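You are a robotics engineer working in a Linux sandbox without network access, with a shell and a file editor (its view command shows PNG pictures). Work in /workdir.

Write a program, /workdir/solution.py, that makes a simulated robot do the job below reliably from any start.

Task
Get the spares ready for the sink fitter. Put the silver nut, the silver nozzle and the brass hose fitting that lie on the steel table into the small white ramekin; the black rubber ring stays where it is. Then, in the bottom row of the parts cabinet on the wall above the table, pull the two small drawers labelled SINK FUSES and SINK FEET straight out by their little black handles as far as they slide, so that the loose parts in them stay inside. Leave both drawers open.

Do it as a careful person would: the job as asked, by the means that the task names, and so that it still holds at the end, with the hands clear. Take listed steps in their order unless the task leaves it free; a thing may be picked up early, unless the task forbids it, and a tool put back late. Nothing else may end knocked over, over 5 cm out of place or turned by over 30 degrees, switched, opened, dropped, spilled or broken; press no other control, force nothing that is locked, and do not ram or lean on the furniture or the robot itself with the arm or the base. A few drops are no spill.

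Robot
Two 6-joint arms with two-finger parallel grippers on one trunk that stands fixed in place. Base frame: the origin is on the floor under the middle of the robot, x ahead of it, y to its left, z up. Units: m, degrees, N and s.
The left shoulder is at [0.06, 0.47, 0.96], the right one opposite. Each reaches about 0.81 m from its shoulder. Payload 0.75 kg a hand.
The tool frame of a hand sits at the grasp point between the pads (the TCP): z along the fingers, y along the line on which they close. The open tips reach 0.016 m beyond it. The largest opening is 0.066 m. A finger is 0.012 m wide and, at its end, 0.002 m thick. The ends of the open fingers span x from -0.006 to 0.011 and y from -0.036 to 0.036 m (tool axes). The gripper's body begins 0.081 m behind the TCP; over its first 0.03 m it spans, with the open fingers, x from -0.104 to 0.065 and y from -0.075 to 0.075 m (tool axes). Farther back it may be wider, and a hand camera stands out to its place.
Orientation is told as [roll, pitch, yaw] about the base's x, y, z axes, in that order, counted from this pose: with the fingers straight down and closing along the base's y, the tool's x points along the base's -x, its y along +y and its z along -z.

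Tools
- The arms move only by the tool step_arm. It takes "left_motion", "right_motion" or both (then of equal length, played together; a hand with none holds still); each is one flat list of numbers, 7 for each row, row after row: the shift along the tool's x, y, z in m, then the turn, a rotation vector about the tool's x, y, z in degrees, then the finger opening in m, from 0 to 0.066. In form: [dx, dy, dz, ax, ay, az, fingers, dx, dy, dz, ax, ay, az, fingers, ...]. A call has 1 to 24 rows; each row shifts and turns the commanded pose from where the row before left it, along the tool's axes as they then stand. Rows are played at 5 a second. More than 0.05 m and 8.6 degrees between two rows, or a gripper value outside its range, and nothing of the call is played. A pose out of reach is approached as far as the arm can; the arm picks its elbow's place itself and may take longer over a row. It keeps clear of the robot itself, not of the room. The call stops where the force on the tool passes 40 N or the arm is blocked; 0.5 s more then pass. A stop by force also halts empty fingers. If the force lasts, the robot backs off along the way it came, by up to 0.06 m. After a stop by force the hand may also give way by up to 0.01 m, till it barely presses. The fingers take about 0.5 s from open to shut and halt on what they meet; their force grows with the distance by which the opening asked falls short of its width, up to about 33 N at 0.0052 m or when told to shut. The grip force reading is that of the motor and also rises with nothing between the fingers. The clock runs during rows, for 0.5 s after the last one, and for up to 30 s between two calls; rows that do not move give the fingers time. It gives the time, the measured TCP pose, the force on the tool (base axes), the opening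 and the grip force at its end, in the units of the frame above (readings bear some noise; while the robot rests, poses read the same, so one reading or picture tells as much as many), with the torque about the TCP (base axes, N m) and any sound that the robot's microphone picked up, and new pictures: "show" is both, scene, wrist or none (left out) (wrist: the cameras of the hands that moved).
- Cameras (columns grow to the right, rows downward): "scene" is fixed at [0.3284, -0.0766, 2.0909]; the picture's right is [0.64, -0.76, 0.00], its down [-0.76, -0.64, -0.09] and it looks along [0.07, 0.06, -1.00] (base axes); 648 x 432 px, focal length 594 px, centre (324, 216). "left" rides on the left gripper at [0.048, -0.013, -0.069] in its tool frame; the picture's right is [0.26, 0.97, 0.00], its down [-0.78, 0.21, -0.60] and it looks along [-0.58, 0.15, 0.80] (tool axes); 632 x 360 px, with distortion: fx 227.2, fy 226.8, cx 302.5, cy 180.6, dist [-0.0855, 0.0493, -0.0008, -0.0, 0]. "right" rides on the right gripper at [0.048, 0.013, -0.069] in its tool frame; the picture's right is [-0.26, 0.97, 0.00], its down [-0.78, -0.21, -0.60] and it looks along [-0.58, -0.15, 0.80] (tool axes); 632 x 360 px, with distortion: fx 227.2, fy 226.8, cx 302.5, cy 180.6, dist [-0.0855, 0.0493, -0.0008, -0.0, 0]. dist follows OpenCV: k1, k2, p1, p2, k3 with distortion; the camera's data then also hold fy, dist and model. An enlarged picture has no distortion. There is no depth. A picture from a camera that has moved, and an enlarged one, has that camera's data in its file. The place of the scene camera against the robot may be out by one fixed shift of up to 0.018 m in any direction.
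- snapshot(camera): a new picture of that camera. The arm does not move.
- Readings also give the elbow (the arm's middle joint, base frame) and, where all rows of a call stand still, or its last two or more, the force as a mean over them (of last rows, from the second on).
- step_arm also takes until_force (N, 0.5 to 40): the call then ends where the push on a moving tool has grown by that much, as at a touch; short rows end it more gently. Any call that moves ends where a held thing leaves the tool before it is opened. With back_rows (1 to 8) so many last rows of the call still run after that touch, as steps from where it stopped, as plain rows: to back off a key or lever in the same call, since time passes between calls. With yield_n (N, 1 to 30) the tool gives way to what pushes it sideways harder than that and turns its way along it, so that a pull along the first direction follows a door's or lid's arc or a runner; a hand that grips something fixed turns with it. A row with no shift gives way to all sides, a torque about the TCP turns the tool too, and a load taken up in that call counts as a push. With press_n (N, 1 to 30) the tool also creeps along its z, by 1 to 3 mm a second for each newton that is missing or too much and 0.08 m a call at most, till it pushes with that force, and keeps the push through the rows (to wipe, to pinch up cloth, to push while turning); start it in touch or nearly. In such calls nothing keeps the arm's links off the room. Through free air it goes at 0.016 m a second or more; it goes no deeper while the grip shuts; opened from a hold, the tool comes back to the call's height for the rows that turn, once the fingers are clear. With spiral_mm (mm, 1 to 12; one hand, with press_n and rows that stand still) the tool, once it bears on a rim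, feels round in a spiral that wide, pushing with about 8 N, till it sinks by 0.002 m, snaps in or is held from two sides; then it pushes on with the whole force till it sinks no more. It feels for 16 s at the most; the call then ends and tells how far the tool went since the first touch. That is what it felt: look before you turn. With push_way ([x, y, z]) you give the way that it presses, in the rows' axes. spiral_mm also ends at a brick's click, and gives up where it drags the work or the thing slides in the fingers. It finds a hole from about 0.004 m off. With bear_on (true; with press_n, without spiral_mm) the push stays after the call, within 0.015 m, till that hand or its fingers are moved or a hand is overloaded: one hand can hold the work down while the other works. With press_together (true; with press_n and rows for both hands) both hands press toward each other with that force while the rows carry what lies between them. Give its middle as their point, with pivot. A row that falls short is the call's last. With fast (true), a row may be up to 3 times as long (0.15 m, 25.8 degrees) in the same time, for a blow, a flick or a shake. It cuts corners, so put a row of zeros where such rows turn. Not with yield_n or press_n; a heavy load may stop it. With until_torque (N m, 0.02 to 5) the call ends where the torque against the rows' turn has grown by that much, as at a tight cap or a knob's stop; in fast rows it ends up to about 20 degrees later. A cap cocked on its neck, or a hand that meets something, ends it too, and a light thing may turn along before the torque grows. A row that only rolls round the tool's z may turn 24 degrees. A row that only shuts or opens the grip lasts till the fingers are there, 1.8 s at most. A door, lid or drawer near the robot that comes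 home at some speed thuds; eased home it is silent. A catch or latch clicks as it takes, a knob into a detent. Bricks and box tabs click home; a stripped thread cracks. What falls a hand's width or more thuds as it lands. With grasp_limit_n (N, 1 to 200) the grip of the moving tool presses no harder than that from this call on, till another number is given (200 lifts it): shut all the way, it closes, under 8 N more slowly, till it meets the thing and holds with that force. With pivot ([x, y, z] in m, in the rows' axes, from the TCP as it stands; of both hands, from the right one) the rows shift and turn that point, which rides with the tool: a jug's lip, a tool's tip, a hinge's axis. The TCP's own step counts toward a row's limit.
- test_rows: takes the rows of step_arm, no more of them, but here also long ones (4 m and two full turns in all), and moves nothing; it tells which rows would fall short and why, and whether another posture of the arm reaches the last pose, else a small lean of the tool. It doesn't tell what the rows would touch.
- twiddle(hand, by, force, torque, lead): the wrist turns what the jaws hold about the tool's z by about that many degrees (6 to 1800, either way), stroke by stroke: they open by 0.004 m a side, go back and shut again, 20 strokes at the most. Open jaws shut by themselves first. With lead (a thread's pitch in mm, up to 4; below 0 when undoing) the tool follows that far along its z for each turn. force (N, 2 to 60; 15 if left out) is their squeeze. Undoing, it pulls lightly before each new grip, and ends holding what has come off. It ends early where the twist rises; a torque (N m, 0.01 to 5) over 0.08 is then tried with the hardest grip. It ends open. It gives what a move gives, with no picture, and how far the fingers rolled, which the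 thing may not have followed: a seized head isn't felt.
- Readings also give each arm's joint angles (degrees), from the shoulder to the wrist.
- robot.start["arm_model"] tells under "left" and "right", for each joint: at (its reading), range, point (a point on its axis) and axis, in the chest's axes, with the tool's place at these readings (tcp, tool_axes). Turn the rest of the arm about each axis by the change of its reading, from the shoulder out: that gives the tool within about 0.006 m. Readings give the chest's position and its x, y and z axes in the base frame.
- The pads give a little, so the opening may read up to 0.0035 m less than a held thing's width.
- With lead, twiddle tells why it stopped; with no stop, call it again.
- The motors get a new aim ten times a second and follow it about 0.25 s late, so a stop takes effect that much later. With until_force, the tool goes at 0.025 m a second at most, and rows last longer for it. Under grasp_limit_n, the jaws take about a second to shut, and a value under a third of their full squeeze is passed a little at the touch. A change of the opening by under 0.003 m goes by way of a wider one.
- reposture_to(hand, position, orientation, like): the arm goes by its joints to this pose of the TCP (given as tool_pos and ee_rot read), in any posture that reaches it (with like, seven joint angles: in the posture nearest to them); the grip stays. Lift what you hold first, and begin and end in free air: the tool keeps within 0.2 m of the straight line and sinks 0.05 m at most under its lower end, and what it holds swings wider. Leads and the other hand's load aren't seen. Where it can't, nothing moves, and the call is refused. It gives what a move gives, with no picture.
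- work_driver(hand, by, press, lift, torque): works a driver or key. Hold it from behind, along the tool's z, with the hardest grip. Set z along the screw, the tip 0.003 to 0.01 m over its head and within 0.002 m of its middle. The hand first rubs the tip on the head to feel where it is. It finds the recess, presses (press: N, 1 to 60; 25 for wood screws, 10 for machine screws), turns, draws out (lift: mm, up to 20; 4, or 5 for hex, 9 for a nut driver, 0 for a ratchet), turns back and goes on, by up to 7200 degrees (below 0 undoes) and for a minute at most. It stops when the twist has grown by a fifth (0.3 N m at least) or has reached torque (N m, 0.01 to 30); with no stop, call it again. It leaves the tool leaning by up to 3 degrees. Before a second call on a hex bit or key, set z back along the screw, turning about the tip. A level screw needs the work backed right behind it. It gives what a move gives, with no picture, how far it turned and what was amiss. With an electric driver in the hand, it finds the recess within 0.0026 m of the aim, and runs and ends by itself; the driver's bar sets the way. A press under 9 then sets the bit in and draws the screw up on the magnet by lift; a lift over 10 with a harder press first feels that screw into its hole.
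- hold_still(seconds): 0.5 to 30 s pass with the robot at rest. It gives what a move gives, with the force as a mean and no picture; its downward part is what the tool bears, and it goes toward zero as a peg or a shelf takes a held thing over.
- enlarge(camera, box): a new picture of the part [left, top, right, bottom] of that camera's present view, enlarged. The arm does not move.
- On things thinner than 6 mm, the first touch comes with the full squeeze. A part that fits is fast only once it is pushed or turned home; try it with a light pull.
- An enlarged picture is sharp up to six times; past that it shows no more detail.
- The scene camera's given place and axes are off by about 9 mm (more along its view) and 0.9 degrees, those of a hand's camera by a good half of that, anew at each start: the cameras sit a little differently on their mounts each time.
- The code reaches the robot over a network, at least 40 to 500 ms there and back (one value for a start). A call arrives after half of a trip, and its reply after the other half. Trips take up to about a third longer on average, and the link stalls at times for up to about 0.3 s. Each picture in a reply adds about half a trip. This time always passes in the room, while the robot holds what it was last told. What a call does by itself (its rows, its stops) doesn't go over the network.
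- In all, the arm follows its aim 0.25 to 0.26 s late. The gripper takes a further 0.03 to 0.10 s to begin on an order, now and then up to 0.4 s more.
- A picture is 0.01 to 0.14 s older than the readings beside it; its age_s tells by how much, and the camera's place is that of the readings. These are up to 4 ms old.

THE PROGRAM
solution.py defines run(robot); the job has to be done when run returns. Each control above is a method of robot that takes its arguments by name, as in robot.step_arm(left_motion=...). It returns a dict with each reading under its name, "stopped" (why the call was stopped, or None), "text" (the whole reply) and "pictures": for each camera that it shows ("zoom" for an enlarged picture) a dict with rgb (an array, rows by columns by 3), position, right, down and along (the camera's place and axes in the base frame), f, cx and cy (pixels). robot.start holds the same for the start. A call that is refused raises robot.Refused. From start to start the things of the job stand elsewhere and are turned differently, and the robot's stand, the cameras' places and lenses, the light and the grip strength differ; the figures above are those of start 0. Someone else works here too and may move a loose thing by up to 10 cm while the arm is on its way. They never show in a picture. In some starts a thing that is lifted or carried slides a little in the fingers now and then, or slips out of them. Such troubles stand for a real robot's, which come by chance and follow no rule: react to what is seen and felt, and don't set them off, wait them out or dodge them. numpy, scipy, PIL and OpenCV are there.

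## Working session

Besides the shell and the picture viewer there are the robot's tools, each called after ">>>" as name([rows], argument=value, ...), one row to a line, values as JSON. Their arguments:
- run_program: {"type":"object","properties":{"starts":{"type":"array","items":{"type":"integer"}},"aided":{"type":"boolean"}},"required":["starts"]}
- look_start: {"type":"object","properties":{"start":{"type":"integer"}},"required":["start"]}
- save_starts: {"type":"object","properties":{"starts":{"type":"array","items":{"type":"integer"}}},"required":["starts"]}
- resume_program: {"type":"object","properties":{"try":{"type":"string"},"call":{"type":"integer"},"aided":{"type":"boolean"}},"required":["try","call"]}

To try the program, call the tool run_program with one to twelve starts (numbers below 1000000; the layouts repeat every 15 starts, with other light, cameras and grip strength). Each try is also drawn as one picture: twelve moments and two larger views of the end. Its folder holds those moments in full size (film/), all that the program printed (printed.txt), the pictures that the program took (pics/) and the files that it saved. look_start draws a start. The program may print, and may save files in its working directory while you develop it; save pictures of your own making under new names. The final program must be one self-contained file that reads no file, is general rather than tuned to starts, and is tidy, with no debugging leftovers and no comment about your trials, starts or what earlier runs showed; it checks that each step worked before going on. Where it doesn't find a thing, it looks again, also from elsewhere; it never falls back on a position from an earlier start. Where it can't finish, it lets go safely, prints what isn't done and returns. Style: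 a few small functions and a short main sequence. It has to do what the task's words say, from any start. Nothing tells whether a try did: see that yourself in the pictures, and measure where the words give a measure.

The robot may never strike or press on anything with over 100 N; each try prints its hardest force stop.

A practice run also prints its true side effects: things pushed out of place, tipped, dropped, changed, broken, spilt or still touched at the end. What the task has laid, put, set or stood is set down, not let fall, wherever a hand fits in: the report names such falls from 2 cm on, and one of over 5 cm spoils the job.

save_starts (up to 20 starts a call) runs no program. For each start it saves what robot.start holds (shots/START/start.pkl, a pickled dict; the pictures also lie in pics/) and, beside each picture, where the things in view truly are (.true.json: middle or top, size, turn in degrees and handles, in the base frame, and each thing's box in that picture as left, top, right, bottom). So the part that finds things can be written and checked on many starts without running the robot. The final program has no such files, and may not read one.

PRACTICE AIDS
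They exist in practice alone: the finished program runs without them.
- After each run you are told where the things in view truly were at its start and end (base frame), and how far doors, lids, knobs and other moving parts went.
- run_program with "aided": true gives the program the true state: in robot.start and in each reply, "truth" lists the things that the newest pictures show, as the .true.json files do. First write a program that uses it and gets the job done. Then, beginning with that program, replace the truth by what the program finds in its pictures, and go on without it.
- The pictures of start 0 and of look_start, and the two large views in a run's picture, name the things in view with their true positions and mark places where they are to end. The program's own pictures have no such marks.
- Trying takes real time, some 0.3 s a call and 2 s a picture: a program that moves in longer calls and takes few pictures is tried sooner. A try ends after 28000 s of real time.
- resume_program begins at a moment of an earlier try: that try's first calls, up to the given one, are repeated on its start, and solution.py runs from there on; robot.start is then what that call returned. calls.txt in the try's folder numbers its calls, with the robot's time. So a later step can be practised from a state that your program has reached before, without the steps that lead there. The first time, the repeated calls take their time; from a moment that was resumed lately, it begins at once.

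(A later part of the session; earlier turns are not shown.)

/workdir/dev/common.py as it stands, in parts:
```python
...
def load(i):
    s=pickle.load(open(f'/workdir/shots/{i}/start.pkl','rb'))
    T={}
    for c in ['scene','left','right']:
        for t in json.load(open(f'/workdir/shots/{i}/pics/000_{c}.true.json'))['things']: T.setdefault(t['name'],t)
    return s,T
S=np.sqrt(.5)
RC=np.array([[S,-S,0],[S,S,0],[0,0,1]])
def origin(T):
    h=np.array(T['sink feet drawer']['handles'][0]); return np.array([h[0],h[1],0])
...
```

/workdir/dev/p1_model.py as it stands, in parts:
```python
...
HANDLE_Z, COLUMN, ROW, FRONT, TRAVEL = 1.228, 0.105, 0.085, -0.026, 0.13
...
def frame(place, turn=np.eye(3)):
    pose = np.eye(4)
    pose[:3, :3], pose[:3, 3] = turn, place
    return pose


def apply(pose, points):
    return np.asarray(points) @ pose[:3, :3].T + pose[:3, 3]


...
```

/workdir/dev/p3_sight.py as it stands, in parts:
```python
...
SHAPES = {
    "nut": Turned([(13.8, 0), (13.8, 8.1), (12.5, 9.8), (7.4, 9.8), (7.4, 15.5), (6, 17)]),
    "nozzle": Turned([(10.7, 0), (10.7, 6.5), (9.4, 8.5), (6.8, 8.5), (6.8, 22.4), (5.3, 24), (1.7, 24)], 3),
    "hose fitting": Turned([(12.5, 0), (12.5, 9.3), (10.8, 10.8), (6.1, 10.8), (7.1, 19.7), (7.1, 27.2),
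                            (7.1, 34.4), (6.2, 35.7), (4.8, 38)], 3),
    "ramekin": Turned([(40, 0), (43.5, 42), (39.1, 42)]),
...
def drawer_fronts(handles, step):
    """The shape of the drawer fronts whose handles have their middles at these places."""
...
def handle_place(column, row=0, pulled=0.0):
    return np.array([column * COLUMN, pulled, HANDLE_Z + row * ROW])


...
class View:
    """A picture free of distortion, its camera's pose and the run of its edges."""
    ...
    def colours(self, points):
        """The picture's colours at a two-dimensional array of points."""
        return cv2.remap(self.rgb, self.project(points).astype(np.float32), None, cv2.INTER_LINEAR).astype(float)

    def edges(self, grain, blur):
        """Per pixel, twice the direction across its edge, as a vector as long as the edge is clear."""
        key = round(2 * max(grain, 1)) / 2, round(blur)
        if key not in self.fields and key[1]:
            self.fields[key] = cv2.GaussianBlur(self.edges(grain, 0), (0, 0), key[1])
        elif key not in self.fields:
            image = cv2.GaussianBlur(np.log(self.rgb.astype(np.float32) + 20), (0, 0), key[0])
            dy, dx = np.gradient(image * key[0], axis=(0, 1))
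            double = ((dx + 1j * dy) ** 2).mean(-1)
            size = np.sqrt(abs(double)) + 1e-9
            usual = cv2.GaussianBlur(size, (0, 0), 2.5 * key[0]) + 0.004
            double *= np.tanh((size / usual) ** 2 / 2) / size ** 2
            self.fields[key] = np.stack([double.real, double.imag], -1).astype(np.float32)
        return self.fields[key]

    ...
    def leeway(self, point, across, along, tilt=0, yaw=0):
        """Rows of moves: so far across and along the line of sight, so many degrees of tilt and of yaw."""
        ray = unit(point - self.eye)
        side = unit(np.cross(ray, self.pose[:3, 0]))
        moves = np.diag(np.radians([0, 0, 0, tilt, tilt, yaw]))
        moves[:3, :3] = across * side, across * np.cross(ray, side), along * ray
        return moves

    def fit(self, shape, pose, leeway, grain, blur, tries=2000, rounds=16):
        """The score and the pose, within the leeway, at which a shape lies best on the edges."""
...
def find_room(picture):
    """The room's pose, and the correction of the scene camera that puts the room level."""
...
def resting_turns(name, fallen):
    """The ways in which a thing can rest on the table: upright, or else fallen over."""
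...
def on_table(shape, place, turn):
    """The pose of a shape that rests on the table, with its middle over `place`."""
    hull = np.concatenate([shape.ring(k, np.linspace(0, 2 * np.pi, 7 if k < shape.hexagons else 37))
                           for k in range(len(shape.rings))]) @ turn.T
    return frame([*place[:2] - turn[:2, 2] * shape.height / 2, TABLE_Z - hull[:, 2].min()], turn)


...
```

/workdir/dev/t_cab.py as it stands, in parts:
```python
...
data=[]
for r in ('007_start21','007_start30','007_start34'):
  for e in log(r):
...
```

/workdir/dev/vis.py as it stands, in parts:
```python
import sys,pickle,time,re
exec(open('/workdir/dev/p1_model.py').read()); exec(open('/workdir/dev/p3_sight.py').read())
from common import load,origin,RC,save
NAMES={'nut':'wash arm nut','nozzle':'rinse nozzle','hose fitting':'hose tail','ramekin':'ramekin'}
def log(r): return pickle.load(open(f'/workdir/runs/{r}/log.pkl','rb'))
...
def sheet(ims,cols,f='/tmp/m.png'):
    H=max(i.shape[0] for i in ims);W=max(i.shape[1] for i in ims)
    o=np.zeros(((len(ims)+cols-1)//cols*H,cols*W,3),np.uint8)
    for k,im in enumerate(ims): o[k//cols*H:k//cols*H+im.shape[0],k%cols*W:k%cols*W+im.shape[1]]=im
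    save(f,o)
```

View /tmp/m.png

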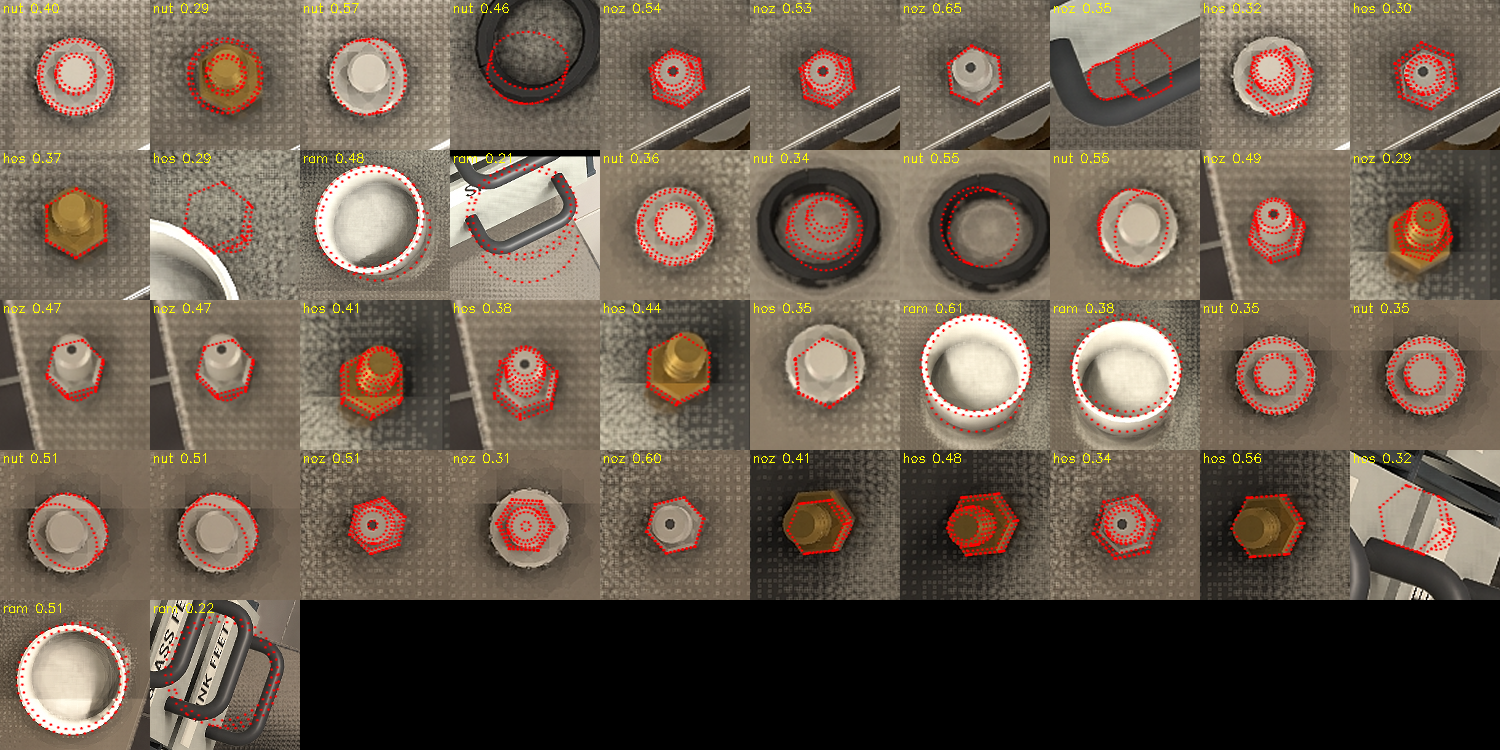

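```bash
cd /workdir/dev; python - <<'E'
import json
for i in range(3):
  for t in json.load(open(f'/workdir/shots/{i}/pics/000_scene.true.json'))['things']:
    if t['name']=='drain seal': print(t)
E
cat > t_edge.py <<'E'
import sys; sys.path.insert(0,'/workdir/dev')
import vis; from vis import *
def mk(k,floor,power):
    def edges(self,grain,blur):
        key = round(2 * max(grain, 1)) / 2, round(blur)
        if key not in self.fields and key[1]:
            self.fields[key] = cv2.GaussianBlur(self.edges(grain, 0), (0, 0), key[1])
        elif key not in self.fields:
            image = cv2.GaussianBlur(np.log(self.rgb.astype(np.float32) + 20), (0, 0), key[0])
            dy, dx = np.gradient(image * key[0], axis=(0, 1))
            double = ((dx + 1j * dy) ** 2).mean(-1)
            size = np.sqrt(abs(double)) + 1e-9
            usual = cv2.GaussianBlur(size, (0, 0), k * key[0])*power + floor
            double *= np.tanh((size / usual) ** 2 / 2) / size ** 2
            self.fields[key] = np.stack([double.real, double.imag], -1).astype(np.float32)
        return self.fields[key]
    return edges
D=[]
for r in ('007_start21','007_start30','007_start34'):
    L=log(r); sc=[e for e in L if e['tag']=='scene'][0]; e=[e for e in L if e['tag']=='table'][0]
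    room,cor,s=find_room(sc['pic']); D.append((e,room,cor))
for par in [(2.5,.004,1),(2.5,.01,1),(8,.004,1),(8,.004,.5),(8,.01,.5),(2.5,.004,.5),(2.5,.02,0),(2.5,.01,.3)]:
    View.edges=mk(*par); out=[]
    for e,room,cor in D:
        v=View(e['pic'],cor); T=e['truth']
        P={n:apply(room,(np.array(T[n]['centre'])-origin(T))@RC) for n in [*NAMES.values(),'drain seal']}
        for name in ('nut','nozzle','hose fitting'):
            sh=SHAPES[name]; res={}
            for n,p in P.items():
                if n=='ramekin': continue
                res[n]=max(v.fit(sh,on_table(sh,p,t),v.leeway(p,.012,.02,4,10),.0005,.0007,4000,8)[0] for t in resting_turns(name,False))
            bg=[]; S=np.zeros((2,6)); S[:,:3]=.025*room[:3,:2].T
            for x in np.arange(-.04,.55,.05):
                for y in (.07,.12,.15):
                    p=apply(room,[x,y,.88])
                    if min(np.linalg.norm((p-q)[:2])-.03*(n=='ramekin') for n,q in P.items())>.065: bg.append(v.fit(sh,on_table(sh,p,np.eye(3)),S,.0005,.0007,2000,4)[0])
            t=res.pop(NAMES[name]); out.append((t,max(bg),max(res.values())))
    o=np.array(out).reshape(3,3,3); print(par,'true',o[...,0].min(0).round(2),'bg',o[...,1].max(0).round(2),'other',o[...,2].max(0).round(2),'ratio bg',(o[...,0]/o[...,1]).min(0).round(1),'other',(o[...,0]/o[...,2]).min(0).round(2),flush=True)
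E
python t_edge.py
```

```text
Traceback (most recent call last):
  File "/workdir/dev/t_edge.py", line 26, in <module>
    P={n:apply(room,(np.array(T[n]['centre'])-origin(T))@RC) for n in [*NAMES.values(),'drain seal']}
                              ~^^^
KeyError: 'drain seal'
```

```bash
cd /workdir/dev; grep -l "drain seal" ../shots/*/pics/*.true.json | head -3; grep -h -A14 "drain seal" ../shots/*/pics/*.true.json | tr -d ' \n' | grep -o '"name":"drainseal[^}]*' | head -2 | cut -c1-200;  grep -rh -o "drain seal[^;]*" ../runs/*/printed.txt | head -2
sed -i "s/for n in \[\*NAMES.values(),'drain seal'\]}/for n in NAMES.values()}; P['ring']=max((v.fit(RING,on_table(RING,apply(room,[x,.07,0]),np.eye(3)),np.diag([.12,.12,0,0,0,0])[:2],.0005,.001,40000) for x in (.3,.45)),key=lambda r:r[0])[1][:3,3]/" t_edge.py; sed -i 's/^D=\[\]/D=[]; RING=Turned([(23,0),(23,4),(15,4)])/' t_edge.py; python t_edge.py
```

```text
(2.5, 0.004, 1) true [0.36 0.49 0.33] bg [0.14 0.14 0.13] other [0.35 0.33 0.38] ratio bg [2.5 3.6 2.7] other [1.04 1.59 0.87]
(2.5, 0.01, 1) true [0.32 0.45 0.3 ] bg [0.13 0.13 0.11] other [0.31 0.3  0.35] ratio bg [2.6 3.8 2.7] other [1.05 1.61 0.86]
(8, 0.004, 1) true [0.45 0.54 0.38] bg [0.14 0.15 0.13] other [0.4  0.35 0.42] ratio bg [3.1 3.7 2.8] other [1.14 1.56 0.99]
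(8, 0.004, 0.5) true [0.58 0.65 0.53] bg [0.22 0.21 0.21] other [0.55 0.48 0.52] ratio bg [2.7 3.2 2.5] other [1.1  1.38 1.02]
(8, 0.01, 0.5) true [0.54 0.63 0.5 ] bg [0.21 0.2  0.16] other [0.52 0.45 0.5 ] ratio bg [2.6 3.2 3. ] other [1.08 1.41 1.  ]
(2.5, 0.004, 0.5) true [0.54 0.66 0.53] bg [0.22 0.21 0.21] other [0.55 0.48 0.54] ratio bg [2.5 3.2 2.5] other [1.07 1.4  0.98]
(2.5, 0.02, 0) true [0.64 0.69 0.56] bg [0.23 0.21 0.19] other [0.61 0.53 0.56] ratio bg [2.7 3.3 3. ] other [1.1  1.31 1.01]
(2.5, 0.01, 0.3) true [0.59 0.68 0.54] bg [0.23 0.21 0.2 ] other [0.58 0.5  0.55] ratio bg [2.5 3.2 2.7] other [1.1  1.35 1.02]
```

```bash
cd /workdir/dev; sed -i 's/cv2.GaussianBlur(size, (0, 0), 2.5 \* key\[0\]) + 0.004/cv2.GaussianBlur(size, (0, 0), 6 * key[0]) + 0.004/' p3_sight.py
cat > t_label.py <<'E'
import sys; sys.path.insert(0,'/workdir/dev')
from vis import *
def lettering(ink):
    rows, columns = np.flatnonzero(ink.max(1) > 0.5), np.flatnonzero(ink.max(0) > 0.5)
    ink = cv2.resize(ink[rows[0]:rows[-1] + 1, columns[0]:columns[-1] + 1], (100, 12), interpolation=cv2.INTER_AREA)
    ink = cv2.GaussianBlur(ink, (0, 0), 0.8)
    return (ink - ink.mean()) / ink.std()
def label_ink(view,column):
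    x, z = np.meshgrid(np.linspace(0.039, -0.039, 260), np.linspace(0.042, 0.022, 66))
    grey = view.colours(handle_place(column) + np.stack([x, FRONT + 0 * x, z], -1)).mean(-1)
    dark,light=np.percentile(grey,[3,80])
    return np.clip((light-grey)/(light-dark+1e-6),0,1)
def printed(text):
    im=np.zeros((80,500),np.uint8); cv2.putText(im,text,(10,60),cv2.FONT_HERSHEY_SIMPLEX,2,255,7); return lettering(im/255)
def misfit(a,b):
    cost=((a[:,:,None]-b[:,None])**2).mean(0); total=np.r_[0,np.full(len(cost)+1,np.inf)]
    total=np.where(np.arange(100)==0,0,np.inf)
    for row in cost: total=row+np.min([total+0.3,np.r_[np.inf,total[:-1]],np.r_[np.inf,np.inf,total[:-2]]+0.3],0)
    return total[-1]/100
ims=[]
for r in ('007_start21','007_start30','007_start34'):
  for e in log(r):
    if re.match(r'front0',e['tag']):
        v=View(e['pic']); room=frame(origin(e['truth']),RC); sh=drawer_fronts([handle_place(*c) for c in np.ndindex(3,2)],.003)
        s,p=v.fit(sh,room,v.leeway(apply(room,handle_place(1)),.04,.04,9,9),.0006,.004,100000,20); s,p=v.fit(sh,p,v.leeway(apply(room,handle_place(1)),.008,.01,2,2),.0006,.0015,4000,25)
        v=View(e['pic'],np.linalg.inv(p)); out=[]
        for c in range(4):
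            ink=label_ink(v,c); ims.append(np.repeat((255-ink*255).astype(np.uint8)[...,None],3,2))
            try: L=lettering(ink); out.append([round(float(misfit(L,printed(t))),2) for t in ('SINK FEET','SINK FUSES')])
            except IndexError: out.append(None)
        print(r,e['tag'],round(s,2),out)
sheet(ims,4)
E
python t_label.py
```

```text
007_start21 front0_0.105 0.61 [[0.16, 0.48], [0.58, 0.2], [0.94, 0.94], None]
007_start21 front0_0 0.4 [[0.19, 0.52], [0.94, 0.92], None, None]
007_start30 front0_0.105 0.66 [[1.63, 1.51], [0.55, 0.18], [0.62, 0.48], [1.14, 1.1]]
007_start30 front0_0 0.66 [[0.19, 0.47], [0.54, 0.16], [0.98, 1.01], None]
007_start34 front0_0.105 0.69 [[0.2, 0.5], [0.55, 0.19], [0.63, 0.47], [1.12, 1.15]]
007_start34 front0_0 0.56 [[0.2, 0.52], [0.55, 0.2], [1.46, 1.6], None]
```

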